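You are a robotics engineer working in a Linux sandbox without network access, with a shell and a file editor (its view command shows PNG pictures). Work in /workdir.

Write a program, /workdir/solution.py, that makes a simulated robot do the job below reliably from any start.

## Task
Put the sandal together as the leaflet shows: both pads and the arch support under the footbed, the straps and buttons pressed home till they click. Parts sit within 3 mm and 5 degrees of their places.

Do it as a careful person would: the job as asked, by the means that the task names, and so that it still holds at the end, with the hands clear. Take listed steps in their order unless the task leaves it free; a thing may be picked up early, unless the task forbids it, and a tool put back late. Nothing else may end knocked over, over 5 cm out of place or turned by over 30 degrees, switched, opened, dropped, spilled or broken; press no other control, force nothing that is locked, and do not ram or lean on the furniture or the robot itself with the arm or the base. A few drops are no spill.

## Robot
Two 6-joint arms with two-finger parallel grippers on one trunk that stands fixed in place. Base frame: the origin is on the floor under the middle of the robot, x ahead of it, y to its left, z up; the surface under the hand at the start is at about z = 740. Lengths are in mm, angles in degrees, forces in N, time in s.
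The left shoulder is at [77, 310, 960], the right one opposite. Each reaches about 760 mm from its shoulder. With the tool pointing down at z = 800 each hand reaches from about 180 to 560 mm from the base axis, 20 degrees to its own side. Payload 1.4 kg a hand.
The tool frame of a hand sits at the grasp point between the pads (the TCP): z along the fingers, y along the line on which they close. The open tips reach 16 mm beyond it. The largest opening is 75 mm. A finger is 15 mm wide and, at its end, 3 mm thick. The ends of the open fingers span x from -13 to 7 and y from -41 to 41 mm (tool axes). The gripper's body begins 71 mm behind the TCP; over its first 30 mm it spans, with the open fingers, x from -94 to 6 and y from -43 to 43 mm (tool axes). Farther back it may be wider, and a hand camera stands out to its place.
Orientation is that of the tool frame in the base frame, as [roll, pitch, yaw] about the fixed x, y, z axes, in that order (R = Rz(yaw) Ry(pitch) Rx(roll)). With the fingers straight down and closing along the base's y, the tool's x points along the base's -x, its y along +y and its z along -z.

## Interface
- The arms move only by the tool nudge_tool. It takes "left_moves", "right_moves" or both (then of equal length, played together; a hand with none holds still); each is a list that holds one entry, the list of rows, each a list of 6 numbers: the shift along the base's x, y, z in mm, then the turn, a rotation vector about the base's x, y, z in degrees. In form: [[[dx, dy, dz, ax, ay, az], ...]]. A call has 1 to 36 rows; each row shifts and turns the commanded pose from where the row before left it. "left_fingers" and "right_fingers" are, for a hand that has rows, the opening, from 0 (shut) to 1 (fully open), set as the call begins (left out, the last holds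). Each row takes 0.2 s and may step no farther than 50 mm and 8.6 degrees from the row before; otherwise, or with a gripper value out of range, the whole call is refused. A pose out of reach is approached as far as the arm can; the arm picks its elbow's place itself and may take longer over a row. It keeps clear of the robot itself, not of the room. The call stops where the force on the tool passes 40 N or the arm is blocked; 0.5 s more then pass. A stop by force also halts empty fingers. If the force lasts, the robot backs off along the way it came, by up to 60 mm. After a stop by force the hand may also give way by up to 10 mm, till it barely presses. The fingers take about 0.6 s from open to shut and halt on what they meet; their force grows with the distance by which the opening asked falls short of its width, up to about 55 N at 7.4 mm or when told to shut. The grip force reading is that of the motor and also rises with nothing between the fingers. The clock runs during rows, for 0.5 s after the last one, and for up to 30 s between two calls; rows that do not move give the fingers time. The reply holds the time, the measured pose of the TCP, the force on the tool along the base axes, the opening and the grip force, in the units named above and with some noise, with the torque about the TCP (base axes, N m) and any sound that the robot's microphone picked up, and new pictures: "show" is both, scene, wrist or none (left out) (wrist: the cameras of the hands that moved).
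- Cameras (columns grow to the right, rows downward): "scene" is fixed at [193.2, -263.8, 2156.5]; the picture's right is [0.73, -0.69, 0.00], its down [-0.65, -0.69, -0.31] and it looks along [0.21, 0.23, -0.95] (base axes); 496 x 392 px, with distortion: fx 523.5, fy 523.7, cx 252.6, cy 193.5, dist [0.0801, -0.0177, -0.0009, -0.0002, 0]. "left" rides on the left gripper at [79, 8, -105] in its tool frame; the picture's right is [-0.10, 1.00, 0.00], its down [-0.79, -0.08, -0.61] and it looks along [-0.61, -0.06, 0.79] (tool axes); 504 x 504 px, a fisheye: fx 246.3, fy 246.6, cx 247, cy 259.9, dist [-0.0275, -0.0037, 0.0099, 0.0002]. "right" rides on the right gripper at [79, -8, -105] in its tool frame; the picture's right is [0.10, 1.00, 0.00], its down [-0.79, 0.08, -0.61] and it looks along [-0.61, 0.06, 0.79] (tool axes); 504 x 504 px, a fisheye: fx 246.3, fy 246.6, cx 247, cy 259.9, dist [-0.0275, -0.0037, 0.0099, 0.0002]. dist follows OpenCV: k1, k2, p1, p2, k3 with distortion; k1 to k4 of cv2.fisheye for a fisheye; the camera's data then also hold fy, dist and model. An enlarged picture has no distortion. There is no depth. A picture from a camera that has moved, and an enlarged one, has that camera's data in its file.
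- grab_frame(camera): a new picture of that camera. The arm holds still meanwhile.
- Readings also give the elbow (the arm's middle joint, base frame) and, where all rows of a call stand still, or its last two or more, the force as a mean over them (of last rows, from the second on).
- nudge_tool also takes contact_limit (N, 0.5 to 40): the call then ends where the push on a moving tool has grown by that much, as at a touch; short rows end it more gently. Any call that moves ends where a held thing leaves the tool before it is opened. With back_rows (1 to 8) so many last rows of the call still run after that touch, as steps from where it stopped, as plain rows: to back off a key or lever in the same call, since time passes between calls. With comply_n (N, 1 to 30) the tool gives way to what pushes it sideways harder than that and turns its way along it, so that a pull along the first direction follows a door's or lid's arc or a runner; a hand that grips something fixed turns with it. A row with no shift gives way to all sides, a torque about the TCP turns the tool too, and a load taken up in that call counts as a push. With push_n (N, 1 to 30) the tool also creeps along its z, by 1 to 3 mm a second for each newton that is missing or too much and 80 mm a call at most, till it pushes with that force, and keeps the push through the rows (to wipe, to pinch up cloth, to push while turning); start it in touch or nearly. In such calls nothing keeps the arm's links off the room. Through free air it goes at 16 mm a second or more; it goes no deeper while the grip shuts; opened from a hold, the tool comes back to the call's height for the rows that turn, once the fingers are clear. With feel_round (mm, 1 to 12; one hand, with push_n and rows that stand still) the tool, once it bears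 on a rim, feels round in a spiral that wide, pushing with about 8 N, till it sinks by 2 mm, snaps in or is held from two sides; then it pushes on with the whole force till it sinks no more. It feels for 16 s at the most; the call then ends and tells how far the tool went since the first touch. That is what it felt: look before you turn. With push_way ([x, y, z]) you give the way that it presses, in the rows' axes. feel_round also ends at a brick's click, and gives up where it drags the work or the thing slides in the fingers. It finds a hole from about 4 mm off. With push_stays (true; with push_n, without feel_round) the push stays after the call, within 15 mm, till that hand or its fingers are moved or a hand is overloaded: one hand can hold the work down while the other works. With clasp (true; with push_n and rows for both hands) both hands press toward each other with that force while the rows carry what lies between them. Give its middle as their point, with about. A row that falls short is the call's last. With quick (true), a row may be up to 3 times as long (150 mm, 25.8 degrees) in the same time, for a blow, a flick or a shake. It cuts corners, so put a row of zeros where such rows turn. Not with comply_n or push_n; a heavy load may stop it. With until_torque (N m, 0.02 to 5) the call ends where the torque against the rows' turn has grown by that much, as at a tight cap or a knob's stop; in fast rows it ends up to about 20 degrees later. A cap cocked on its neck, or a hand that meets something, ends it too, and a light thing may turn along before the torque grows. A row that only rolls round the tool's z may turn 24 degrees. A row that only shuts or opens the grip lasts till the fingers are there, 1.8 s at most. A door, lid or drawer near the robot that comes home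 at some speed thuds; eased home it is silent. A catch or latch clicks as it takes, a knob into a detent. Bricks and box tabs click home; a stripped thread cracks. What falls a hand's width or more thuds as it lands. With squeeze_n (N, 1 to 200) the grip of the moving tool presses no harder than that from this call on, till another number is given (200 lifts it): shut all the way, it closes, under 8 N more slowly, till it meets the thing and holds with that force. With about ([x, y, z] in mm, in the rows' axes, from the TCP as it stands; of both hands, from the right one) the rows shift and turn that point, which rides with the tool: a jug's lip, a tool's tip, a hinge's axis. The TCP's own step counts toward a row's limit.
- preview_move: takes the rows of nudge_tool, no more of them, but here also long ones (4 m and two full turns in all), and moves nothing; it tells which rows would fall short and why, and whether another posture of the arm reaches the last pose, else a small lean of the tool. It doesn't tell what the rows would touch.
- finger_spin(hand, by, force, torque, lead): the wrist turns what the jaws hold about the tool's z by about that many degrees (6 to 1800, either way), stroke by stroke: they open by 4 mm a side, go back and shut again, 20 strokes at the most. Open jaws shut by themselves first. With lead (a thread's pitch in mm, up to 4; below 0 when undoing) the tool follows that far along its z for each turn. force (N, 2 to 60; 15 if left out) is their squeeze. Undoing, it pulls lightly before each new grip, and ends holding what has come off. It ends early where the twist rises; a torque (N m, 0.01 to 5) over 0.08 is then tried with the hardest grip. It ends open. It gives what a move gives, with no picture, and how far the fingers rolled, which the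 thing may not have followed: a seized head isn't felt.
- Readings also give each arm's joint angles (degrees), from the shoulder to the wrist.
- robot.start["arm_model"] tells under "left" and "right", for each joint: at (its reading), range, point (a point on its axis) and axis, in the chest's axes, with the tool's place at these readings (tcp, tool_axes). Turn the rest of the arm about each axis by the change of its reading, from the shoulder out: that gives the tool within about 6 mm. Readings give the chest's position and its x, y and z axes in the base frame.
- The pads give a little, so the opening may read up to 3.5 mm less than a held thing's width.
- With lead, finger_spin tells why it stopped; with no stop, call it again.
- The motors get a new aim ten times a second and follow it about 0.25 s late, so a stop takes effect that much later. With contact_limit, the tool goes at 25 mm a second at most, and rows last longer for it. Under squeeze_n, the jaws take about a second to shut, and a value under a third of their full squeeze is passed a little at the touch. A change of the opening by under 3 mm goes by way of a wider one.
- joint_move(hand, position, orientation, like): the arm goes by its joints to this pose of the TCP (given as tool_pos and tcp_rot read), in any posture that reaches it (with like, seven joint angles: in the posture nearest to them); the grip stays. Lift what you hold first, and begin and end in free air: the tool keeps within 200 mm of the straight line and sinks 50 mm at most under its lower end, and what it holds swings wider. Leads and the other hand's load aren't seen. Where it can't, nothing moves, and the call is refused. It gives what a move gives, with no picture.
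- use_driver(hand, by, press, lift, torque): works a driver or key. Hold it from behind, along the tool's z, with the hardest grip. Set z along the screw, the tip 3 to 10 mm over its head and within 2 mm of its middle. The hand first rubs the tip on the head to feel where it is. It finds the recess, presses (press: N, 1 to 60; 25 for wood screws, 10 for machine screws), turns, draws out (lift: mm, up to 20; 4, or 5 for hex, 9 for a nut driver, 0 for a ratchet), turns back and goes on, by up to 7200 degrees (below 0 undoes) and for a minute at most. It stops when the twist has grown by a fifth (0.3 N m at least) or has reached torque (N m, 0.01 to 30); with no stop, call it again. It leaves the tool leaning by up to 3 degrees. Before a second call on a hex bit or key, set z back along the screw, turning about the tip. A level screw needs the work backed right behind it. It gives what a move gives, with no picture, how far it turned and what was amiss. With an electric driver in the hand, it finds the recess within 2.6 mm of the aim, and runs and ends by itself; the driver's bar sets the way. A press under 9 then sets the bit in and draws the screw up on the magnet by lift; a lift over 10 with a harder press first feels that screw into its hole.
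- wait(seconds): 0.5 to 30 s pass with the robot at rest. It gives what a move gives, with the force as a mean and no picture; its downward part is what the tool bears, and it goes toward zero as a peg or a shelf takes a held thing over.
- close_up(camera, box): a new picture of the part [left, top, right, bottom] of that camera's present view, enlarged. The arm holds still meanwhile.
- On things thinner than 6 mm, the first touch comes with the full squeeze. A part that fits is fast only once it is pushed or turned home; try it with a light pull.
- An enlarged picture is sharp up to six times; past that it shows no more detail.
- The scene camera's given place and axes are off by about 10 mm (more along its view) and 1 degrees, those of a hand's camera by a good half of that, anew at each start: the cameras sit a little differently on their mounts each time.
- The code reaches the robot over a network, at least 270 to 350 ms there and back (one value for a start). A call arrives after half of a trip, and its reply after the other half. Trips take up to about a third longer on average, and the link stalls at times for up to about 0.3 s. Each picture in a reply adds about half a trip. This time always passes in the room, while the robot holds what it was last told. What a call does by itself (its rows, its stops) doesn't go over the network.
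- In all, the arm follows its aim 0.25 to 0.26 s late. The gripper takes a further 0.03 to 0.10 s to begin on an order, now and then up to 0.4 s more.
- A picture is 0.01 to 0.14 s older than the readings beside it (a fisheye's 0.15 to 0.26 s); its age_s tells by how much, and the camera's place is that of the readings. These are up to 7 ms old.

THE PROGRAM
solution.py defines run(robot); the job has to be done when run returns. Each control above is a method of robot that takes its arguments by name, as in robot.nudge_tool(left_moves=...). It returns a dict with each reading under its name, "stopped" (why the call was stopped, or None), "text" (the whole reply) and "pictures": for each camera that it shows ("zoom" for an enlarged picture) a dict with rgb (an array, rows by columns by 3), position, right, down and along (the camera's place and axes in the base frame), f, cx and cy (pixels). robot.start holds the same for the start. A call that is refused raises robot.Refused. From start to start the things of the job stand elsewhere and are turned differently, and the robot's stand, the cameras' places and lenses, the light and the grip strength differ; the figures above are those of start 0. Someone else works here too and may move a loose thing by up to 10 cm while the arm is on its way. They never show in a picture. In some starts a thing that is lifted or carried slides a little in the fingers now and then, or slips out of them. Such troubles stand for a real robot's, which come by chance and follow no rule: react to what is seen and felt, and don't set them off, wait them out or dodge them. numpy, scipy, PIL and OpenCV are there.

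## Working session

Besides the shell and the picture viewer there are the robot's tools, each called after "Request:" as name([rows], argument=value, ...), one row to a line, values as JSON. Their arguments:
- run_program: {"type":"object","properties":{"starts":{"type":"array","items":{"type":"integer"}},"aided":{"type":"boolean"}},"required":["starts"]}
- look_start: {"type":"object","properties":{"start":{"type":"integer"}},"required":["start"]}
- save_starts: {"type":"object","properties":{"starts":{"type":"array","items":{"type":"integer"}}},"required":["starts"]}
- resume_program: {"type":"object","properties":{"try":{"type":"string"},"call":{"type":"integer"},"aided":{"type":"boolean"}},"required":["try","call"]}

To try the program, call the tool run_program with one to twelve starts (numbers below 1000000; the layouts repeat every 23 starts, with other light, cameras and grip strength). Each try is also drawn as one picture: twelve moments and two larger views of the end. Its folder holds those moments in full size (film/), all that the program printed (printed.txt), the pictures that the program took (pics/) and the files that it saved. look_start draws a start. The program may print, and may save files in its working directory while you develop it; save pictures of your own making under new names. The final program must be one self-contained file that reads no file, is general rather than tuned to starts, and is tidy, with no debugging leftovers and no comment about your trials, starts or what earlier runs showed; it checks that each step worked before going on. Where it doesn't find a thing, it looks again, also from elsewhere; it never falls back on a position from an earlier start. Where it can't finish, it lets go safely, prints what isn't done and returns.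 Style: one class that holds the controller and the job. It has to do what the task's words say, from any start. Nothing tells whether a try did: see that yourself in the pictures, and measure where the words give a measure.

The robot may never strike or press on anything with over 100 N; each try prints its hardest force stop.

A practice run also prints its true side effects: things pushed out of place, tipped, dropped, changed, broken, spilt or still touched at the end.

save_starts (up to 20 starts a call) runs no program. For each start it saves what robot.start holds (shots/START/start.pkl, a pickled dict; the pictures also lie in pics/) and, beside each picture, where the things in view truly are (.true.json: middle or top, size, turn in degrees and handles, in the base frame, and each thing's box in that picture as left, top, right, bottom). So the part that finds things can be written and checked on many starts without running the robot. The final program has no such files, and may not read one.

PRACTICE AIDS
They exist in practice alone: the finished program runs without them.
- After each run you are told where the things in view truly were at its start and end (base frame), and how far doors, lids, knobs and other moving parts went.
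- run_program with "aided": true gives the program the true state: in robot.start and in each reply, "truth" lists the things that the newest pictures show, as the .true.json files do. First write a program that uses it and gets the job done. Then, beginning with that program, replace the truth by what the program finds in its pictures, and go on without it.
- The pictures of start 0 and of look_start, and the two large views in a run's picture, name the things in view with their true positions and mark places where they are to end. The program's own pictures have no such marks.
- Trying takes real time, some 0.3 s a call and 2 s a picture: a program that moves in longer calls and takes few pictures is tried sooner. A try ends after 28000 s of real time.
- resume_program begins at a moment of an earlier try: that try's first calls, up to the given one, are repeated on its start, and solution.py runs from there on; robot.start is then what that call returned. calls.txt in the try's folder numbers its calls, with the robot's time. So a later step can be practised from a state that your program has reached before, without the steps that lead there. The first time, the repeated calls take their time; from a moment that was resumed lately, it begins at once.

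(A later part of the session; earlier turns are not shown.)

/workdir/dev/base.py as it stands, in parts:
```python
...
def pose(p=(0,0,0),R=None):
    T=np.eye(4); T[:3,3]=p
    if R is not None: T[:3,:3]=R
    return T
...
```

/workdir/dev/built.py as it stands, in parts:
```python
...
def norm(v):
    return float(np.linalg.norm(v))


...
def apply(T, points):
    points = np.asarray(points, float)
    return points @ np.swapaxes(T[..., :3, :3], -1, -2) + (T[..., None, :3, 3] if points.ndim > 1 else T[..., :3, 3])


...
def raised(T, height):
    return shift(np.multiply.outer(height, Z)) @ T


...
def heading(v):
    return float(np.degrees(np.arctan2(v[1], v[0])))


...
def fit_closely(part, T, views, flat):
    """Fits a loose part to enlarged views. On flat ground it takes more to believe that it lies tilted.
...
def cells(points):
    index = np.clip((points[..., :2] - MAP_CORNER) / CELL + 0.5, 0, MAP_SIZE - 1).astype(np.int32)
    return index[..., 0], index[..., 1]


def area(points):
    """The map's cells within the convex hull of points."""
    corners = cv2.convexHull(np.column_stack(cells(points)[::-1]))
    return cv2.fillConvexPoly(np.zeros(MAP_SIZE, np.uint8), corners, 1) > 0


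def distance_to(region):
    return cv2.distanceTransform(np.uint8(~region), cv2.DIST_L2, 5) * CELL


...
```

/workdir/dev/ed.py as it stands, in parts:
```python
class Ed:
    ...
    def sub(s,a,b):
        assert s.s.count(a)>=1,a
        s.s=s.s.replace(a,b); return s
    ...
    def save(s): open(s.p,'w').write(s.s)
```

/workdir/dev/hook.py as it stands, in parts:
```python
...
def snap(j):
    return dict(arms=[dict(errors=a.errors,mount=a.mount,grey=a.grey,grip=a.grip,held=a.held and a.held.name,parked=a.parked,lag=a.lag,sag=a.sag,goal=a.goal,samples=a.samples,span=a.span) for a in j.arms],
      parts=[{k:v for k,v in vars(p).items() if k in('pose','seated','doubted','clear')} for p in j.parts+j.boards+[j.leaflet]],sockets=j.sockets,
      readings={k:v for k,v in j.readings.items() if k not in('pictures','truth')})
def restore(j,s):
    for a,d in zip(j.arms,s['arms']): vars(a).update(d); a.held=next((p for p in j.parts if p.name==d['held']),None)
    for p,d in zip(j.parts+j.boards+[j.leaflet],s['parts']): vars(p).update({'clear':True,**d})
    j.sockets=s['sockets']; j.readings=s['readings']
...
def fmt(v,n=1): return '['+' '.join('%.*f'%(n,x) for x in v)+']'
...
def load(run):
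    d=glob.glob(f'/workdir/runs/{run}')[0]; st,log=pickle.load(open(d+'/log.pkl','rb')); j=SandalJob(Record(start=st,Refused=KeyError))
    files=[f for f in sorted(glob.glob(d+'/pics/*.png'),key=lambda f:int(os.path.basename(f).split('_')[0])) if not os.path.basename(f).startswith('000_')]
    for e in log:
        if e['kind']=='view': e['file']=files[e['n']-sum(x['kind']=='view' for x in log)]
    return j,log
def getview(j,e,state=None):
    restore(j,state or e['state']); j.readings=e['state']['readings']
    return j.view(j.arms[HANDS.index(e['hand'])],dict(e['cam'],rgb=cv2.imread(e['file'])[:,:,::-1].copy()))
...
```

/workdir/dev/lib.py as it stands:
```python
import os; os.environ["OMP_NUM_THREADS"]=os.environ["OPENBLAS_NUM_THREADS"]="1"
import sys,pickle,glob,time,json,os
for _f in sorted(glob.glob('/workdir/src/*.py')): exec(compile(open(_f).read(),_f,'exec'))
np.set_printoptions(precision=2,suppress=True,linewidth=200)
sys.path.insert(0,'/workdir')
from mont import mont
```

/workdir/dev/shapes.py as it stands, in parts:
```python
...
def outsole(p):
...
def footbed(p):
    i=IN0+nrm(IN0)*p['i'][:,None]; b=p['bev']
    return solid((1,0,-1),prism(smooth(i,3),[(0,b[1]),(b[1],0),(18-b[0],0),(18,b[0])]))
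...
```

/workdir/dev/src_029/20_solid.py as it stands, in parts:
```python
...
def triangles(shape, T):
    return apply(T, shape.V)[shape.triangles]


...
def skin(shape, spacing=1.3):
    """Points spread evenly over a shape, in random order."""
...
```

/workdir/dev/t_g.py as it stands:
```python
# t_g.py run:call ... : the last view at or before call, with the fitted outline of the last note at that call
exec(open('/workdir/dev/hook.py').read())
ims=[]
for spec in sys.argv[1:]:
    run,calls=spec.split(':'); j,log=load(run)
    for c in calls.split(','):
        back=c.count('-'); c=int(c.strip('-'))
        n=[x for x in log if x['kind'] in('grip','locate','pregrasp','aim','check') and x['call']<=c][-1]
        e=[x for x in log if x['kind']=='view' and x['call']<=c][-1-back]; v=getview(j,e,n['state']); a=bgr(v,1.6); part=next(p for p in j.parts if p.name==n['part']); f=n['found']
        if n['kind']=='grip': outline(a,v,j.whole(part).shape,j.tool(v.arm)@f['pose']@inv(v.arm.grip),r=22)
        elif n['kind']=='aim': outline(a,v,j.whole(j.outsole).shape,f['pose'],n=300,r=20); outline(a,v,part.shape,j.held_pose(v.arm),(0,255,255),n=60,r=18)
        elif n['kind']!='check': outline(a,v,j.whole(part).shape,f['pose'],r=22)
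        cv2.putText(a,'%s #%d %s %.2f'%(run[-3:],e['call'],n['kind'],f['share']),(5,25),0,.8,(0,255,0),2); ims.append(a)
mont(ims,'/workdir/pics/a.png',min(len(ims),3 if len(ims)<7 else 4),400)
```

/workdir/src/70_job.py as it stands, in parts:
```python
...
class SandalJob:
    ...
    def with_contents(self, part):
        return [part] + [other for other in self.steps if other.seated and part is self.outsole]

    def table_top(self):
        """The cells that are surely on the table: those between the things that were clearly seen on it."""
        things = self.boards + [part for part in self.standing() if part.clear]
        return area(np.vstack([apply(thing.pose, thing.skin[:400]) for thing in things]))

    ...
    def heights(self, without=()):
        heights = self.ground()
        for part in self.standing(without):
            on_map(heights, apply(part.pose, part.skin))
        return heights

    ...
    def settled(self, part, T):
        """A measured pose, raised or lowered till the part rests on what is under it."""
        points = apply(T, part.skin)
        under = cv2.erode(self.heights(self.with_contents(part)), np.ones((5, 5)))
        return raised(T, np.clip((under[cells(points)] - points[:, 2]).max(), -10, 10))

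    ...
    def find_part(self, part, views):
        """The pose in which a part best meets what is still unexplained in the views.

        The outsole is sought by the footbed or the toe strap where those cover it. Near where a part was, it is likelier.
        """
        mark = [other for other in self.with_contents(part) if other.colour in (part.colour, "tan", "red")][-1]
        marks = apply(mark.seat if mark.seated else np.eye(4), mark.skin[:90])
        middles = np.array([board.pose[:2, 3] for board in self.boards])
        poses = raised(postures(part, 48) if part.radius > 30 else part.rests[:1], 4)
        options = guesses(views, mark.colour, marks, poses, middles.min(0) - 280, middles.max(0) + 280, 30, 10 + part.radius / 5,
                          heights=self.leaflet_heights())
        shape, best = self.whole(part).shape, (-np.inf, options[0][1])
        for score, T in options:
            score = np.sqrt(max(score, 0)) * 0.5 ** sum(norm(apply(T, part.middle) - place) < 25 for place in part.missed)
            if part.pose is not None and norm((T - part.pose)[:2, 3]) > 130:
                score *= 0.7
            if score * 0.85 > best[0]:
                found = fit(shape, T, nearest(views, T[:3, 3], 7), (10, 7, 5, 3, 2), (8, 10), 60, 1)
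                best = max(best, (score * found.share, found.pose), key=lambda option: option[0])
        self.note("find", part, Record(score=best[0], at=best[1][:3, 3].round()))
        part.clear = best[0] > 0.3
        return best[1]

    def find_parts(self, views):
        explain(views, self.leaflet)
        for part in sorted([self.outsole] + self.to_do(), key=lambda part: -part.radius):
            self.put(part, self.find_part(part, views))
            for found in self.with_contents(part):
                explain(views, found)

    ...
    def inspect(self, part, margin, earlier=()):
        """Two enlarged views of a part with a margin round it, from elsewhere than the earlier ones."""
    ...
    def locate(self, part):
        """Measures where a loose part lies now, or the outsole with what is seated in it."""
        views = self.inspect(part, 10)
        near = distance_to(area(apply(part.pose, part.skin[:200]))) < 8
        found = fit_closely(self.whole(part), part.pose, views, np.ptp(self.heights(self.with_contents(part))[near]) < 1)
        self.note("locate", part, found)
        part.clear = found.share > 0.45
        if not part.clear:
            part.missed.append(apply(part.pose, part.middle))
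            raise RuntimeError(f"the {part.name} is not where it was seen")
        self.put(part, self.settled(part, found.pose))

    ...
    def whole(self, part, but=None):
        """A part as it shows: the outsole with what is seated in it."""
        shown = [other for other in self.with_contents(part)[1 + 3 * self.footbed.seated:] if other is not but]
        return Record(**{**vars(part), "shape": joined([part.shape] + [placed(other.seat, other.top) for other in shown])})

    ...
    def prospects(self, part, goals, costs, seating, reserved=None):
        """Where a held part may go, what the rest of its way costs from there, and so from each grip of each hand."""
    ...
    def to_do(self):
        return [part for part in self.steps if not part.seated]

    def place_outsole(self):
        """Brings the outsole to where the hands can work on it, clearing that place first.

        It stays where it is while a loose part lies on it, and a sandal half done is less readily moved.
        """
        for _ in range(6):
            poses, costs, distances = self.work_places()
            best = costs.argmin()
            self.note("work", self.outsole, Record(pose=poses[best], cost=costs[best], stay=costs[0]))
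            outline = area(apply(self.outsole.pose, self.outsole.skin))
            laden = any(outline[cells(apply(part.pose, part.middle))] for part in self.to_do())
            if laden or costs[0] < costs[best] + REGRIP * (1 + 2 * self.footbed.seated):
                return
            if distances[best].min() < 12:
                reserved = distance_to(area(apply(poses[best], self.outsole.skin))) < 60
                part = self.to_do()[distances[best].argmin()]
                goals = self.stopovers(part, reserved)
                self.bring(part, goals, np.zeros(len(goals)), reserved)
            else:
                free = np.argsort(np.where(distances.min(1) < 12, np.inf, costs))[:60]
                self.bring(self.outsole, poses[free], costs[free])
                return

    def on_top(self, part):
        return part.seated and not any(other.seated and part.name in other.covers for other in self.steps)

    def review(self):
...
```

View /workdir/pics/a.png

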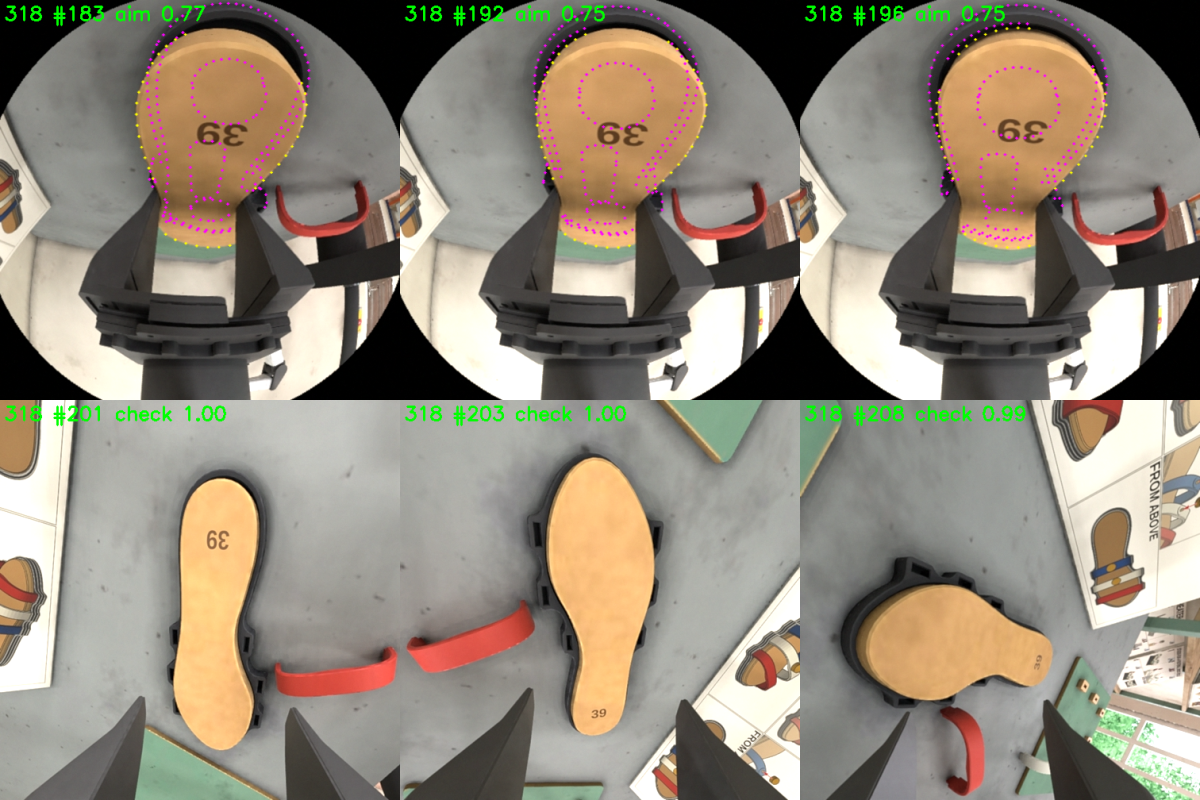

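```bash
cd /workdir; python - <<'EOF'
import sys; sys.path.insert(0,'dev')
from ed import Ed
e=Ed('src/70_job.py')
e.sub('''    def table_top(self):
''','''    def load(self, part):
        """The loose parts that lie on the outsole, if it is this part."""
        outline = area(apply(part.pose, part.skin))
        return [other for other in self.to_do() if part is self.outsole and outline[cells(apply(other.pose, other.middle))]]

    def table_top(self):
''')
e.sub("under = cv2.erode(self.heights(self.with_contents(part)), np.ones((5, 5)))","under = cv2.erode(self.heights(self.with_contents(part) + self.load(part)), np.ones((5, 5)))")
e.sub('''        The outsole is sought by the footbed or the toe strap where those cover it. Near where a part was, it is likelier.
        """
''','''        The outsole is sought by the footbed or the toe strap where those cover it. Near where a part was, it is likelier;
        if it shows nowhere, it may be hidden there.
        """
        def trust(T):
            return 0.5 ** sum(norm(apply(T, part.middle) - place) < 25 for place in part.missed)

''')
e.sub('''        shape, best = self.whole(part).shape, (-np.inf, options[0][1])
''','''        shape, best = self.whole(part).shape, (-np.inf, options[0][1]) if part.pose is None else (0.12 * trust(part.pose), part.pose)
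''')
e.sub("score = np.sqrt(max(score, 0)) * 0.5 ** sum(norm(apply(T, part.middle) - place) < 25 for place in part.missed)","score = np.sqrt(max(score, 0)) * trust(T)")
e.sub('''        views = self.inspect(part, 10)
        near = distance_to(area(apply(part.pose, part.skin[:200]))) < 8
        found = fit_closely(self.whole(part), part.pose, views, np.ptp(self.heights(self.with_contents(part))[near]) < 1)
''','''        views, load = self.inspect(part, 10), self.load(part)
        for view in views:
            view.blockers = [triangles(other.shape, inv(view.pose) @ other.pose) for other in load]
        near = distance_to(area(apply(part.pose, part.skin[:200]))) < 8
        found = fit_closely(self.whole(part), part.pose, views, np.ptp(self.heights(self.with_contents(part) + load)[near]) < 1)
''')
e.sub('''            outline = area(apply(self.outsole.pose, self.outsole.skin))
            laden = any(outline[cells(apply(part.pose, part.middle))] for part in self.to_do())
            if laden or costs[0]''','''            if self.load(self.outsole) or costs[0]''')
e.sub('''        return part.seated and not any(other.seated and part.name in other.covers for other in self.steps)
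''','''        above = self.with_contents(self.outsole)[1:] + self.load(self.outsole)
        return part.seated and not any(part.name in other.covers for other in above)
''')
e.save()
EOF
grep -n "def contour" -A48 src/20_solid.py; grep -n "def make_view" -A10 src/*.py
cat > /tmp/t.py <<'EOF'
exec(open('/workdir/dev/hook.py').read())
j,log=load('033_start318')
e=[x for x in log if x['kind']=='check' and x['call']==208][0]; restore(j,e['state']); j.footbed.seated=False
j.note=lambda kind,part,f=None: print('   ',kind,part.name,{k:(round(v,2) if isinstance(v,float) else v) for k,v in vars(f).items() if k in('share','score','at')},fmt(gap(f.pose,part.pose)) if hasattr(f,'pose') else '')
vs=[x for x in log if x['kind']=='view' and 208<x['call']<=242]; st=snap(j)
views=[getview(j,x,st) for x in vs]; j.find_parts(views)
print([p.name for p in j.load(j.outsole)],[p.name for p in j.steps if j.on_top(p)])
st=snap(j)
for lo,hi in (200,203),(204,208):
    j.inspect=lambda *a:[getview(j,x,st) for x in log if x['kind']=='view' and lo<=x['call']<=hi]
    j.locate(j.footbed); print(fmt(j.footbed.pose[:3,3])); j.locate(j.outsole); print(fmt(j.outsole.pose[:3,3]))
part=j.footbed
j.locate(part)
goals=raised(j.outsole.pose@part.seat,part.entry)[None]
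for dz in 0,-1,-2,-3:
    part.pose=raised(part.pose,-1*(dz<0))
    plan=j.prospects(part,goals,np.zeros(1),part.seating); print(fmt(part.pose[:3,3]),plan.picks.min(),plan.ease)
EOF
python /tmp/t.py
```

```text
126:def contour(shape, T, view, count=260, reach=1.0):
127-    """Points on the visible edges of a shape whose pose is T in the axes of the view's camera."""
128-    a, b = shape.V[shape.edges[:, 0]], shape.V[shape.edges[:, 1]]
129-    front = (shape.normals * (inv(T)[:3, 3] - a)[:, None]).sum(-1) > 0
130-    e = np.flatnonzero(((front[:, 0] != front[:, 1]) | ((shape.crease < reach) & front.all(1))) & (shape.sign != 0))
131-    size = np.array(view.cam["rgb"].shape[1::-1])
132-    ends = [np.clip(project(view.cam, apply(T, p[e])), 0, size) for p in (a, b)]
133-    run = np.r_[0, np.cumsum(np.linalg.norm(ends[0] - ends[1], axis=1))]
134-    s = np.arange(0.7, run[-1], max(1.5, run[-1] / count))
135-    k = np.searchsorted(run, s) - 1
136-    t, e = ((s - run[k]) / (run[k + 1] - run[k]))[:, None], e[k]
137-    P = a[e] + t * (b[e] - a[e])
138-    seen = apply(T, P)
139-    u = project(view.cam, seen)
140-    along = unit(project(view.cam, apply(T, P + 0.1 * unit(b[e] - a[e]))) - u)
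141-    inside = project(view.cam, apply(T, P + 0.1 * shape.into[e, 1 - front[e, 0]])) - u
142-    n = along[:, ::-1] * [1, -1]
143-    n *= -np.sign((n * inside).sum(1, keepdims=True))
144-    keep = (u > 3).all(1) & (u < size - 4).all(1) & (seen[:, 2] > 10)
145-    if keep.any():
146-        beside = rays(view.cam, u + n * view.cam["f"] * 0.25 / np.maximum(seen[:, 2:], 10))
147-        keep &= ~hidden(beside * np.linalg.norm(seen, axis=1, keepdims=True), triangles(shape, T))
148-        for other in view.blockers:
149-            keep &= ~hidden(seen, other, 0.3)
150-        if view.mask is not None:
151-            col, row = np.clip(u, 0, size - 1).astype(int).T
152-            keep &= view.mask[row, col] == 0
153-    return Record(P=P[keep], u=u[keep], n=n[keep], sign=shape.sign[e][keep], tint=shape.tint[e][keep])
154-
155-
156-def find_edges(view, outline, reach):
157-    """How far out along each normal the picture has the edge, and how clear that is (0 to 1)."""
158-    s = np.arange(-reach - 3, reach + 3.1, 0.5)
159-    along = outline.n[:, ::-1] * [1, -1]
160-    line = outline.u[:, None] + outline.n[:, None] * s[:, None]
161-    rgb = np.mean([sample(view.rgb, line + along[:, None] * d) for d in (-1, 0, 1)], 0)
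162-    change = np.log((rgb[:, 4:-8] + 6) / (rgb[:, 8:-4] + 6))
163-    fall, sign = (change * outline.tint[:, None]).sum(-1), outline.sign[:, None]
164-    fall = np.where(sign == 2, np.abs(change.mean(-1)), fall * sign)
165-    fall = np.minimum(fall, 0.35 + 0.3 * fall)
166-    best = np.argmax(fall * (1 - 0.6 * (s[6:-6] / (reach + 0.5)) ** 2), 1)
167-    rows = np.arange(len(best))[:, None]
168-    near = rgb[rows, best[:, None] + np.arange(13)]
169-    mix = (near * (near[:, 1:4].mean(1) - near[:, 9:12].mean(1))[:, None]).sum(-1)
170-    slope = np.maximum(mix[:, 2:-4] - mix[:, 4:-2], 0)
171-    slope = np.maximum(slope - 0.4 * slope.max(1, keepdims=True), 1e-9)
172-    offset = s[best + 6] + (slope * np.arange(-1.5, 1.6, 0.5)).sum(1) / slope.sum(1)
173-    return offset, np.clip((fall[rows[:, 0], best] - 0.03) / 0.15, 0, 1)
174-
src/20_solid.py:176:def make_view(cam, pose, blockers=(), mask=None):
src/20_solid.py-177-    """A picture with its camera's pose, and what hides things in it (triangles or a mask)."""
src/20_solid.py-178-    return Record(cam=cam, pose=pose, rgb=cam["rgb"], blockers=list(blockers), mask=mask)
src/20_solid.py-179-
src/20_solid.py-180-
    find outsole {'score': 0.12, 'at': array([ 494., -205.,  740.])} 
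    find footbed {'score': np.float64(0.56), 'at': array([ 492., -203.,  755.])} 
    find middle strap {'score': np.float64(0.58), 'at': array([ 402., -449.,  744.])} 
    find instep strap {'score': np.float64(0.67), 'at': array([ 263., -406.,  740.])} 
    find toe strap {'score': np.float64(0.71), 'at': array([ 379., -225.,  741.])} 
    find button of the middle strap {'score': np.float64(0.41), 'at': array([ 271., -536.,  741.])} 
    find button of the instep strap {'score': np.float64(0.29), 'at': array([ 314., -682.,  747.])} 
['footbed'] []
    locate footbed {'share': np.float64(0.97)} [0.5 -0.5 -0.5 0.3 -2.8 -0.6]
[492.8 -203.9 761.4]
    locate outsole {'share': np.float64(0.8)} [-0.8 -0.2 -0.0 0.1 -0.0 -0.1]
[493.7 -205.3 740.2]
    locate footbed {'share': np.float64(0.82)} [0.1 -0.4 -0.8 0.1 -1.4 -0.1]
[492.4 -203.9 761.9]
    locate outsole {'share': np.float64(0.73)} [-1.3 0.2 -0.2 -0.0 0.0 0.2]
[493.2 -205.0 740.0]
    locate footbed {'share': np.float64(0.82)} [0.1 -0.4 -0.8 0.1 -1.4 -0.1]
[492.4 -203.9 761.9] 1.262177448353619e-29 0.0
[492.4 -203.9 760.9] 1.262177448353619e-29 0.0
[492.4 -203.9 759.9] 1.262177448353619e-29 0.0
[492.4 -203.9 758.9] 1.262177448353619e-29 0.0
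```

```bash
cd /workdir; cut -c1-112 runs/033_start317/notes.txt | grep -vE ' (align|leave|find) ' | sed 's/ merit=.*//' | sed -n 1,125p; grep -E 'outs find|heel find' runs/033_start317/notes.txt
```

```text
#40 outs survey 
#40 outs work [426 60 740] cost=74.70 stay=385.77
#45 outs locate d[-0.2 3.4 -2.7 0.5 -0.1 3.8] tilt 0 share=0.72
#45 outs plan  hand=0 k=76 cost=103.44 ease=14.01 skew=7.25
#45 outs pull  cost=8.15
#48 outs pregrasp d[5.8 -4.8 -1.6 0.2 0.6 0.0] tilt 1 share=0.84
#51 outs hooked  way=[-43.  14.   0.]
#89 outs survey 
#93 outs locate d[-2.8 3.9 -5.4 -1.5 3.8 5.3] tilt 0 share=0.97
#93 outs plan  hand=1 k=502 cost=85.77 ease=2.77 skew=2.45
#96 outs pregrasp d[1.0 0.5 -2.2 -0.7 0.3 -0.1] tilt 1 share=0.84
#100 outs closed w 67.8 off=[ 1.3 -0.6  0.3  0.1  0.1 -0.2] opening=75.00
#102 outs grip [1.7 -0.1 1.4 -0.2 -6.4 -0.3] share=0.89
#102 outs place  place=0 goals=60 cost=74.70
#105 outs grip [1.3 0.1 1.2 -0.2 -7.3 -0.7] share=0.93
#107 outs down [1.5 0.5 -3.7 -0.4 -0.5 -0.5] F[-3 -3 9]
#114 outs locate d[-0.2 -1.0 -1.8 0.3 0.7 0.2] tilt 0 share=0.97
#119 heel locate d[-0.8 -3.4 0.9 1.8 0.3 3.8] tilt 0 share=0.99
#119 heel plan  hand=0 k=5 cost=0.00 ease=0.00 skew=0.00
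#122 heel pregrasp d[-1.1 1.3 -1.7 -0.2 0.2 0.3] tilt 1 share=0.99
#126 heel closed w 32.2 off=[ 0.5 -0.4 -2.   0.1  0.2 -0.2] opening=43.96
#128 heel grip [0.1 0.1 0.8 0.3 0.5 0.2] share=0.93
#128 heel place  place=0 goals=1 cost=0.00
#132 heel grip [-0.2 -0.0 0.2 0.0 0.4 -0.0] share=0.89
#132 heel aim [5.1 -10.8 1.5 -0.3 -0.1 -0.8] share=0.16
#133 heel place  place=2 goals=0 cost=0.00
#136 heel grip [0.1 0.0 -0.1 -0.1 -0.4 0.1] share=0.92
#138 heel down [-0.5 0.1 -1.5 0.2 0.3 -0.2] F[-2 -1 10]
#174 outs survey 
#174 outs work [432 54 745] cost=59.69 stay=59.69
#178 outs locate d[-4.5 4.7 -6.8 -1.7 1.1 3.5] tilt 0 share=0.96
#183 heel locate d[-1.4 0.0 3.3 5.4 -6.5 1.2] tilt 0 share=0.99
#183 heel plan  hand=0 k=5 cost=0.00 ease=0.00 skew=0.00
#186 heel pregrasp d[0.9 -1.9 0.1 -0.5 0.2 -0.4] tilt 1 share=0.99
#190 heel closed w 32.3 off=[ 0.3 -1.1  0.4 -0.1 -0.   0. ] opening=43.96
#192 heel grip [-0.6 0.1 0.6 0.2 1.3 0.1] share=0.92
#192 heel place  place=0 goals=1 cost=0.00
#196 heel grip [-0.1 -0.2 0.5 -0.5 -0.2 -0.4] share=0.91
#196 heel aim [-1.2 -1.2 11.3 -0.4 -0.1 2.7] share=0.16
#197 heel place  place=2 goals=0 cost=0.00
#200 heel grip [-0.0 0.1 -0.2 0.3 0.1 -0.1] share=0.90
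#202 heel down [-0.3 -1.0 -1.5 0.6 0.3 0.0] F[0 -0 8]
#238 outs survey 
#238 outs work [431 54 746] cost=58.01 stay=58.01
#242 outs locate d[-3.6 4.4 -7.0 -1.6 1.4 3.7] tilt 0 share=0.97
#247 heel locate d[-1.5 -0.2 3.7 4.3 -3.2 3.7] tilt 0 share=0.99
#247 heel plan  hand=0 k=5 cost=0.00 ease=0.00 skew=0.00
#250 heel pregrasp d[-1.7 -1.4 -0.5 0.4 0.4 0.7] tilt 1 share=0.99
#254 heel closed w 32.4 off=[-0.5  0.2  0.7  0.2 -0.  -0.2] opening=43.96
#256 heel grip [-0.5 0.0 0.4 -0.4 1.3 -0.3] share=0.91
#256 heel place  place=0 goals=1 cost=0.00
#260 heel grip [-0.0 -0.0 0.0 -0.1 0.2 -0.5] share=0.85
#260 heel aim [2.2 2.7 8.7 -0.2 0.6 -0.3] share=0.11
#261 heel place  place=2 goals=0 cost=0.00
#264 heel grip [-0.1 -0.0 0.2 0.0 -0.2 -0.3] share=0.91
#266 heel down [-1.5 -0.0 -2.1 -0.3 0.3 -0.1] F[1 0 10]
#302 outs survey 
#302 outs work [428 54 747] cost=58.28 stay=58.28
#306 outs locate d[-0.8 5.6 -8.6 -2.1 0.6 3.7] tilt 0 share=0.97
#311 heel locate d[-1.2 0.6 3.3 0.6 -6.5 -61.7] tilt 0 share=0.99
#311 heel plan  hand=0 k=5 cost=0.03 ease=0.01 skew=0.00
#314 heel pregrasp d[-2.4 4.0 -0.0 -0.1 0.0 -0.2] tilt 0 share=0.04
#348 outs survey 
#348 outs work [429 54 747] cost=58.00 stay=58.00
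#353 outs locate d[7.4 0.6 -8.0 -1.4 0.3 2.8] tilt 1 share=0.89
#357 heel locate d[-1.7 -0.3 3.0 2.8 -0.5 62.6] tilt 0 share=1.00
#357 heel plan  hand=0 k=5 cost=0.26 ease=0.01 skew=0.00
#360 heel pregrasp d[-0.7 1.6 -0.9 0.3 -0.1 -1.1] tilt 0 share=1.00
#364 heel closed w 32.4 off=[ 0.4 -1.5  0.1  0.4 -0.1 -0.1] opening=43.96
#366 heel grip [0.3 0.1 0.5 0.4 0.8 -0.0] share=0.92
#366 heel place  place=0 goals=1 cost=0.09
#370 heel grip [0.0 -0.0 0.0 -0.2 -0.1 -0.3] share=0.88
#370 heel aim [8.4 -6.2 -1.8 -0.2 0.8 -0.8] share=0.79
#373 heel grip [0.0 0.1 -0.3 0.1 0.5 0.2] share=0.89
#373 heel aim [7.9 -7.0 -2.2 -0.5 0.6 -1.0] share=0.72
#375 heel ready [-0.3 -0.3 9.1 0.0 -0.0 0.0] F[0 1 2]
#376 heel touch [0.0 1.5 -2.8 0.5 -0.3 0.3] F[1 -2 11]
#378 heel aim [7.9 -5.1 -4.4 -0.1 1.0 -0.7] share=0.79
#378 heel entered [0.1 -0.4 -0.6 0.1 -0.8 45.0] F[1 -2 11]
#385 heel check  off=0.36 share=1.00
#389 arch locate d[-1.2 -0.9 -1.0 96.5 -52.7 -3.6] tilt 0 share=1.00
#389 arch plan  hand=0 k=269 cost=0.11 ease=0.00 skew=0.00
#392 arch pregrasp d[0.4 1.7 -2.6 -0.2 -0.3 0.1] tilt 0 share=1.00
#396 arch closed w 20.7 off=[-0.6 -0.  -0.4 -0.1  0.2 -0.2] opening=32.20
#398 arch grip [-0.0 0.1 -0.2 0.4 -0.3 -0.2] share=1.00
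#398 arch place  place=0 goals=1 cost=0.01
#402 arch grip [-0.0 0.0 -0.0 0.1 0.1 -0.1] share=0.94
#402 arch aim [-2.2 0.4 -0.2 0.7 -0.0 0.4] share=0.80
#405 arch grip [0.0 0.0 -0.1 0.1 0.1 -0.0] share=0.92
#405 arch aim [-1.9 0.2 -0.8 0.5 0.0 0.5] share=0.84
#409 arch ready [0.4 0.5 9.2 0.1 -0.1 0.0] F[-5 4 2]
#410 arch touch [-0.5 0.5 -3.2 -0.1 0.2 0.1] F[-7 5 11]
#412 arch aim [-2.8 0.1 -2.9 0.5 0.1 0.6] share=0.81
#412 arch entered [0.4 0.6 -1.1 0.0 0.1 0.1] F[-7 5 11]
#419 arch check  off=0.86 share=1.00
#423 ball locate d[-1.5 -0.0 0.0 -8.5 -14.8 61.9] tilt 0 share=0.98
#423 ball plan  hand=0 k=5 cost=0.00 ease=0.00 skew=0.00
#426 ball pregrasp d[-1.7 -1.8 -0.6 -0.2 0.7 -0.3] tilt 1 share=0.99
#430 ball closed w 40.1 off=[ 0.3 -0.5 -0.7  0.   0.2  0.3] opening=51.97
#432 ball grip [-1.5 -0.0 0.5 0.0 -0.1 0.1] share=0.92
#432 ball place  place=0 goals=1 cost=0.00
#436 ball grip [0.2 0.0 -0.4 -0.1 -0.4 0.1] share=0.96
#436 ball aim [1.0 -0.2 -0.9 0.3 0.1 -0.2] share=0.84
#439 ball grip [0.2 -0.0 -0.3 -0.4 -0.0 0.1] share=0.94
#439 ball aim [1.7 -0.4 -0.9 0.6 0.2 -0.1] share=0.82
#443 ball ready [0.7 0.4 9.0 0.1 -0.2 0.1] F[-3 5 1]
#444 ball touch [1.2 1.2 -1.1 0.6 -0.4 0.4] F[-2 3 12]
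#446 ball aim [2.0 1.0 -2.4 0.2 0.3 0.1] share=0.78
#446 ball entered [0.9 -0.2 0.4 1.0 -0.7 15.2] F[-2 3 12]
#453 ball check  off=0.83 share=1.00
#457 foot locate d[-1.2 -1.0 3.2 -0.2 -0.4 -0.4] tilt 0 share=0.97
#457 foot plan  hand=0 k=408 cost=16.75 ease=12.77 skew=9.09
#457 foot pull  cost=8.59
#460 foot pregrasp d[-1.9 -0.8 -3.1 0.1 0.6 0.1] tilt 1 share=1.00
#463 foot hooked  way=[-92.  40.   0.]
#499 outs survey 
#504 foot locate d[-2.3 -1.6 3.5 -0.8 0.2 -0.6] tilt 0 share=0.99
#504 foot plan  hand=0 k=418 cost=1.62 ease=0.00 skew=0.00
#507 foot pregrasp d[0.6 1.7 -2.1 -0.0 0.3 -0.0] tilt 0 share=1.00
#511 foot closed w 54.0 off=[ 0.7  0.7 -0.4 -0.1 -0.  -0.2] opening=65.58
#513 foot grip [0.0 -0.1 0.1 0.4 -0.2 0.0] share=0.98
#513 foot place  place=0 goals=1 cost=3.03
#517 foot grip [-0.3 -0.1 -0.1 -0.2 0.2 0.0] share=0.91
#517 foot aim [3.5 -6.8 -0.2 -0.0 0.1 0.3] share=0.39
#520 foot ready [0.6 -0.9 13.5 0.0 -0.1 -0.1] F[0 1 3]
#40 outs find  score=0.14 at=[585.   6. 742.]
#40 heel find  score=0.50 at=[387. 523. 737.]
#89 outs find  score=0.13 at=[522.  23. 744.]
#89 heel find  score=0.44 at=[387. 522. 737.]
#174 outs find  score=0.14 at=[432.  54. 745.]
#174 heel find  score=0.46 at=[363. 267. 746.]
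#238 outs find  score=0.15 at=[431.  54. 746.]
#238 heel find  score=0.51 at=[363. 268. 746.]
#302 outs find  score=0.16 at=[428.  54. 747.]
#302 heel find  score=0.51 at=[363. 268. 747.]
#348 outs find  score=0.15 at=[429.  54. 747.]
#348 heel find  score=0.40 at=[431. 221. 746.]
#499 outs find  score=0.14 at=[430.  55. 747.]
#597 outs find  score=0.15 at=[431.  56. 747.]
#787 outs find  score=0.27 at=[437.  52. 743.]
#900 outs find  score=0.28 at=[440.  50. 738.]
```

```bash
cd /workdir; cut -c1-112 runs/033_start317/notes.txt | grep -vE ' (align|leave|find) ' | sed 's/ merit=.*//' | sed -n 126,260p | grep -vE ' (grip|place|ready) '; python dev/t_g.py 033_start317:132,196,260,370,517,174
```

```text
#521 foot touch [-1.7 -2.3 -0.3 -0.7 0.6 0.1] F[0 2 9]
#522 foot aim [11.0 -5.9 -6.3 -0.6 0.5 2.3] share=0.67
#522 foot entered [-9.2 -3.3 5.8 -0.1 0.1 -1.8] F[0 2 9]
#525 foot aim [11.3 -5.9 -4.3 -0.3 0.2 2.3] share=0.76
#525 foot entered [-6.5 -0.5 13.2 0.3 1.0 -2.4] F[-8 5 1]
#528 foot touch [-0.5 -0.3 -3.4 -0.1 0.2 0.1] F[-2 3 9]
#529 foot aim [11.3 -6.4 -6.8 -1.3 0.9 2.1] share=0.81
#529 foot entered [-0.5 0.1 -0.9 0.9 -0.6 0.3] F[-2 3 9]
#537 foot check  off=2.11 share=0.66
#541 toe  locate d[2.9 0.3 0.8 0.3 -0.3 0.0] tilt 5 share=0.95
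#541 toe  plan  hand=1 k=318 cost=0.39 ease=0.00 skew=0.00
#544 toe  pregrasp d[0.4 0.1 1.1 -0.2 0.1 0.0] tilt 5 share=0.94
#548 toe  closed w 20.8 off=[-0.2 -0.3 -0.   0.1  0.2 -0.1] opening=32.00
#554 toe  aim [-7.8 -2.1 3.8 0.4 -0.1 1.3] share=0.27
#560 toe  down [2.0 0.2 -0.1 -0.2 -0.6 0.1] F[-2 1 9]
#597 outs survey 
#597 outs work [426 36 740] cost=27.79 stay=32.55
#601 outs locate d[-3.6 2.6 -8.4 2.6 3.6 1.5] tilt 0 share=0.80
#605 foot check  off=1.61 share=1.00
#609 toe  locate d[1.8 0.2 0.6 0.7 -0.6 0.2] tilt 0 share=0.95
#609 toe  plan  hand=1 k=269 cost=0.00 ease=0.00 skew=0.00
#612 toe  pregrasp d[-1.0 0.9 0.0 -0.1 0.1 -0.0] tilt 0 share=0.94
#616 toe  closed w 21.2 off=[ 0.2 -1.8  0.4  0.2 -0.1 -0.3] opening=32.00
#622 toe  aim [0.3 -0.0 -1.2 0.3 0.4 -0.0] share=0.65
#625 toe  aim [-0.5 0.2 -1.2 0.3 0.5 0.1] share=0.70
     #627  snap
#627 toe  touch [0.2 -0.1 -3.0 -0.2 -0.2 -0.2] F[-0 -1 11]
#635 toe  check  off=1.82 share=0.95
#639 midd locate d[2.2 0.9 -0.2 0.2 -0.2 0.2] tilt 5 share=0.94
#639 midd plan  hand=1 k=269 cost=1.40 ease=0.00 skew=0.00
#642 midd pregrasp d[0.5 -1.2 -0.5 0.1 -0.0 -0.3] tilt 5 share=0.90
#646 midd closed w 20.9 off=[-1.7 -1.2 -0.7 -0.1  0.2  0. ] opening=32.00
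#652 midd aim [0.8 1.6 -0.9 -0.9 0.0 0.1] share=0.76
#655 midd aim [0.3 1.3 -1.5 -1.2 0.3 0.1] share=0.76
#659 midd touch [-0.9 0.7 6.4 0.2 0.5 -0.4] F[-4 -7 8]
#661 midd aim [0.4 1.7 -2.5 -1.3 0.3 0.0] share=0.77
#661 midd entered [-0.9 0.3 7.3 1.7 3.6 179.7] F[-4 -7 8]
#665 midd aim [1.2 2.1 -1.5 -1.1 0.2 0.0] share=0.75
#665 midd entered [-0.5 0.3 10.1 -0.4 -4.2 -179.5] F[-9 -6 0]
#668 midd touch [-0.5 -0.1 1.4 0.2 0.4 -0.3] F[-1 -1 2]
#670 midd aim [0.9 1.7 -1.8 -1.1 0.1 0.1] share=0.75
#670 midd entered [-0.3 0.3 1.8 1.1 3.3 179.6] F[-1 -1 2]
     #671  snap
#671 midd pushed [-0.3 1.3 -5.1 0.9 1.4 179.6] F[3 -1 20]
#680 midd check  off=6.25 share=0.75
#684 midd check  off=4.30 share=0.56
#689 inst locate d[0.4 0.9 2.4 -0.3 0.2 1.0] tilt 102 share=0.93
#689 inst plan  hand=1 k=545 cost=28.11 ease=0.01 skew=0.01
#692 inst pregrasp d[-0.2 -0.5 -1.7 -0.2 0.1 -0.1] tilt 102 share=0.77
#696 inst closed w 4.4 off=[ 0.3  0.6 -0.3 -0.2 -0.2  0. ] opening=15.24
#703 inst down [4.7 -2.6 -2.7 -1.1 -1.7 -0.9] F[0 2 3]
#710 inst locate d[0.8 1.7 -1.5 1.1 1.7 0.2] tilt 90 share=0.91
#710 inst plan  hand=1 k=794 cost=23.55 ease=0.12 skew=5.33
#713 inst pregrasp d[-0.0 -0.7 -0.7 -0.4 0.4 -0.1] tilt 90 share=0.90
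#717 inst closed w 10.8 off=[-0.5 -0.4 -0.4  0.1 -0.1 -0. ] opening=23.10
#724 inst down [-1.7 0.7 -1.0 0.2 -0.1 -0.4] F[-1 1 6]
#731 inst locate d[0.1 -0.7 0.4 -0.1 0.1 -0.3] tilt 90 share=0.85
#731 inst plan  hand=1 k=789 cost=20.53 ease=0.03 skew=4.21
#734 inst pregrasp d[-2.0 -0.0 -1.2 -0.2 0.4 0.1] tilt 90 share=0.82
#738 inst closed w 9.8 off=[ 0.8  1.5  0.4 -0.3 -0.1 -0.1] opening=21.98
#745 inst down [2.0 4.1 -6.6 1.8 0.1 0.2] F[-8 -8 9]
#753 inst locate d[5.1 -0.0 -1.8 -1.3 -1.4 83.3] tilt 0 share=0.06
#787 outs survey 
#787 outs work [426 12 740] cost=33.08 stay=37.52
#792 outs locate d[-0.2 2.2 -1.9 -1.1 -1.6 1.1] tilt 0 share=0.72
#796 toe  check  off=1.20 share=0.96
#800 midd check  off=1.24 share=0.98
#804 inst locate d[-1.4 -0.0 1.9 0.0 0.8 -0.6] tilt 90 share=0.94
#804 inst plan  hand=0 k=716 cost=16.59 ease=0.23 skew=1.50
#807 inst pregrasp d[-3.2 0.6 -1.5 0.2 0.2 0.3] tilt 90 share=0.82
#811 inst closed w 7.9 off=[ 1.  -0.7 -0.5 -0.1 -0.  -0.2] opening=19.16
#818 inst down [2.6 5.9 -0.9 2.4 -1.7 1.0] F[-4 0 9]
#825 inst locate d[1.7 1.1 -3.0 -2.4 2.0 -0.4] tilt 0 share=0.88
#825 inst plan  hand=0 k=318 cost=0.72 ease=0.04 skew=0.00
#828 inst pregrasp d[0.9 0.5 -1.8 -0.0 -0.2 -0.1] tilt 0 share=0.92
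#832 inst closed w 21.3 off=[ 1.1  1.2  0.5  0.  -0.2  0.2] opening=32.00
#838 inst aim [6.2 -3.2 -1.4 -0.1 0.2 -0.4] share=0.81
#841 inst aim [5.9 -3.1 -1.3 -0.1 0.3 -0.3] share=0.84
     #844  snap
#844 inst touch [1.2 0.9 -1.1 0.2 -0.1 0.1] F[1 -0 10]
#852 inst check  off=0.69 share=0.95
#857 bmid locate d[-0.5 0.1 4.7 68.5 -3.6 -160.6] tilt 37 share=0.91
#857 bmid plan  hand=1 k=40 cost=8.89 ease=4.73 skew=6.14
#860 bmid pregrasp d[-1.7 -0.9 -0.6 0.4 -1.6 1.1] tilt 39 share=0.91
#864 bmid closed w 18.0 off=[-0.5  0.9  1.2  0.1  0.  -0.2] opening=30.88
     #865 stopped in row 3 (right hand): the force on the tool passed its limit at 40 N (the readings are from a
#900 outs survey 
#900 outs work [426 60 740] cost=21.96 stay=25.01
#905 outs locate d[-5.2 5.2 1.1 0.3 -0.5 1.3] tilt 0 share=0.70
#909 toe  check  off=0.37 share=0.94
#913 midd check  off=0.48 share=0.94
#917 inst check  off=0.71 share=0.94
#922 bmid locate d[-0.3 0.5 3.4 71.6 -1.8 -164.9] tilt 38 share=0.91
#922 bmid plan  hand=1 k=38 cost=7.35 ease=4.16 skew=0.00
#925 bmid pregrasp d[-2.3 -0.6 -4.5 -0.9 -0.9 -1.4] tilt 39 share=0.91
#929 bmid closed w 18.6 off=[-1.3  0.6  1.7  0.6 -0.2 -0. ] opening=29.97
```

View /workdir/pics/a.png

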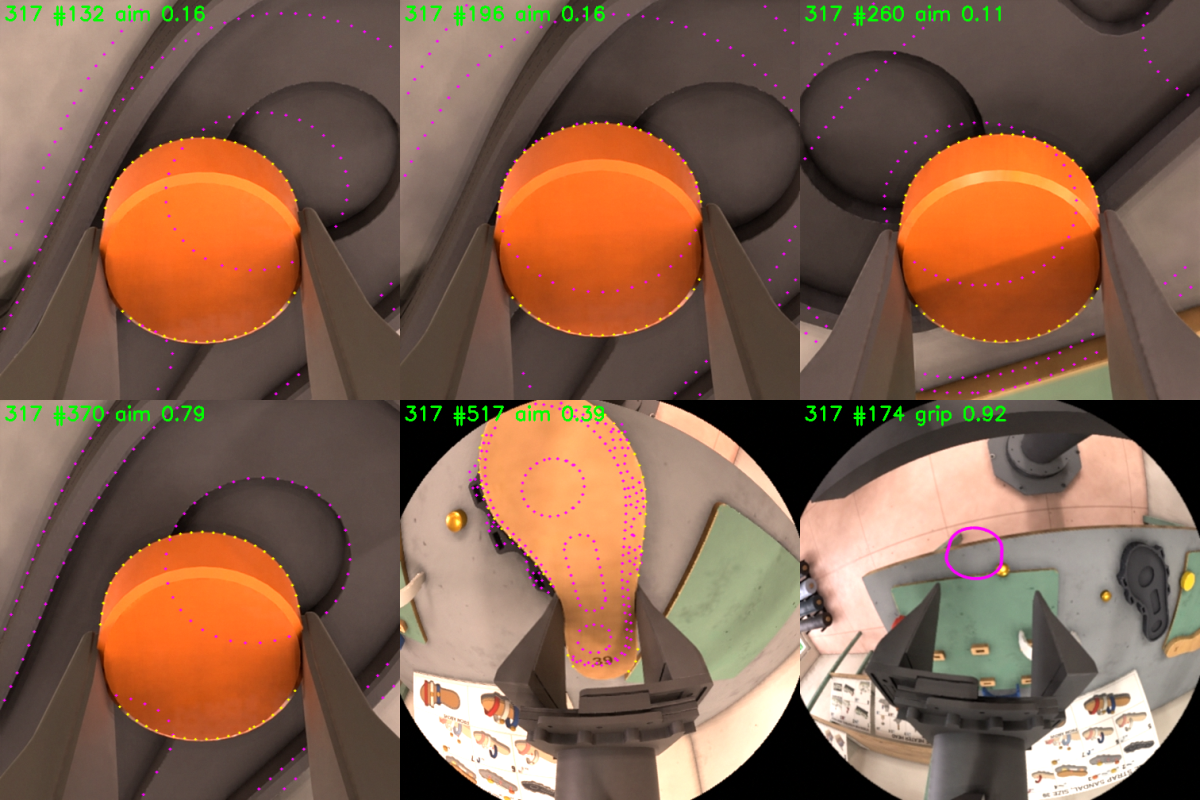

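```bash
cd /workdir; cat > dev/t_err.py <<'EOF'
# per hand: mean error of near sightings against the truth (x y z yaw), and its spread
exec(open('/workdir/dev/hook.py').read())
names={'outsole':'outsole','heel pad':'heel','arch support':'arch','ball pad':'ball','footbed':'footbed'}
for d in sorted(sum((glob.glob('/workdir/runs/'+g) for g in sys.argv[1:]),[])):
    j,log=load(os.path.basename(d)); tr=[]; E={'left':[],'right':[]}; hand=None
    for e in log:
        if e['kind']=='call' and e['reply'].get('truth'): tr=e['reply']['truth']
        if e['kind']=='view': hand=e['hand']
        if e['kind']=='aim' and e['found']['share']>0.6:
            t=[t for t in tr if 'outsole' in t['name']]
            if t:
                P=e['found']['pose']; E[hand].append(np.r_[apply(P,(0,0,9.5))-t[0]['centre'],(heading(P[:3,0])-t[0]['yaw']+180)%360-180])
    m={h:np.median(E[h],0) for h in E if E[h]}
    print(os.path.basename(d),*('%s n%d %s'%(h[0],len(E[h]),fmt(m[h])) for h in m),'diff',fmt(m['left']-m['right']) if len(m)==2 else '')
EOF
python dev/t_err.py '029_*' '031_*' '033_*'
```

```text
029_start253 l n8 [-6.1 -5.0 2.5 -1.0] r n13 [-8.0 -2.8 1.4 -0.9] diff [1.8 -2.2 1.1 -0.1]
029_start254 r n24 [-4.3 -0.2 2.1 -0.5] diff 
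029_start255 r n23 [-5.5 -11.6 2.2 -1.9] diff 
029_start257 l n5 [1.7 -6.8 0.2 -0.8] r n19 [0.4 -2.1 1.4 -0.7] diff [1.3 -4.7 -1.2 -0.1]
029_start259 l n13 [-3.1 -6.3 0.9 0.1] r n8 [-1.5 -4.1 1.2 0.1] diff [-1.5 -2.2 -0.3 -0.0]
029_start263 r n35 [-13.4 -5.2 1.6 -0.5] diff 
029_start271 l n13 [2.2 3.4 1.5 0.5] r n8 [0.2 6.8 1.6 0.4] diff [2.0 -3.4 -0.1 0.1]
029_start273 l n13 [-3.1 -10.0 -0.5 -1.1] r n10 [-5.1 -2.1 -0.4 -0.8] diff [2.0 -7.8 -0.1 -0.3]
031_start303 l n12 [3.3 -8.2 2.4 -0.7] r n14 [3.3 -4.8 0.6 -1.0] diff [0.1 -3.4 1.9 0.3]
031_start306 l n11 [-6.8 -11.5 3.0 -1.1] r n13 [-9.2 -8.4 2.4 -0.8] diff [2.5 -3.1 0.7 -0.3]
031_start308 l n2 [-16.9 -3.7 0.9 -1.0] r n18 [-22.3 -5.2 0.9 -1.2] diff [5.5 1.5 -0.0 0.2]
031_start309 r n28 [-13.6 -6.0 3.3 -0.3] diff 
031_start310 l n5 [0.0 2.7 0.8 0.2] r n18 [-3.1 0.8 1.7 0.2] diff [3.1 1.9 -0.9 0.1]
031_start311 l n13 [-3.2 -6.3 2.3 -1.0] r n8 [-4.9 -5.3 1.8 -1.0] diff [1.7 -1.0 0.5 0.0]
031_start312 l n11 [-14.4 4.7 -0.9 0.9] r n10 [-14.4 11.0 0.6 0.7] diff [-0.0 -6.3 -1.5 0.2]
031_start313 l n8 [9.3 6.1 1.2 0.8] r n13 [8.0 8.5 1.5 0.9] diff [1.3 -2.4 -0.3 -0.1]
033_start314 l n16 [-22.1 -4.6 2.8 -0.4] r n18 [-19.9 0.2 -1.4 -0.2] diff [-2.2 -4.8 4.3 -0.3]
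033_start315 l n2 [-3.9 3.8 5.0 0.7] r n19 [-4.6 5.1 4.0 0.9] diff [0.7 -1.3 1.0 -0.2]
033_start316 l n10 [-9.1 -4.1 3.5 -0.0] r n10 [-9.5 -0.3 0.2 0.1] diff [0.4 -3.8 3.4 -0.1]
033_start317 l n16 [3.8 1.9 0.5 0.3] r n9 [-11.2 13.5 -0.9 1.8] diff [15.1 -11.6 1.5 -1.5]
033_start318 r n13 [-6.5 2.3 0.8 0.4] diff 
033_start319 l n13 [-2.1 -7.0 0.2 -1.2] r n10 [-4.1 -2.8 0.2 -1.1] diff [2.0 -4.2 0.1 -0.0]
033_start320 l n11 [-6.0 -3.1 1.0 -0.8] r n10 [-7.1 -3.3 0.3 -0.7] diff [1.1 0.2 0.8 -0.2]
033_start321 l n7 [-11.9 -2.9 1.1 -0.1] r n16 [-12.5 -2.9 3.3 -0.0] diff [0.6 0.1 -2.2 -0.1]
```

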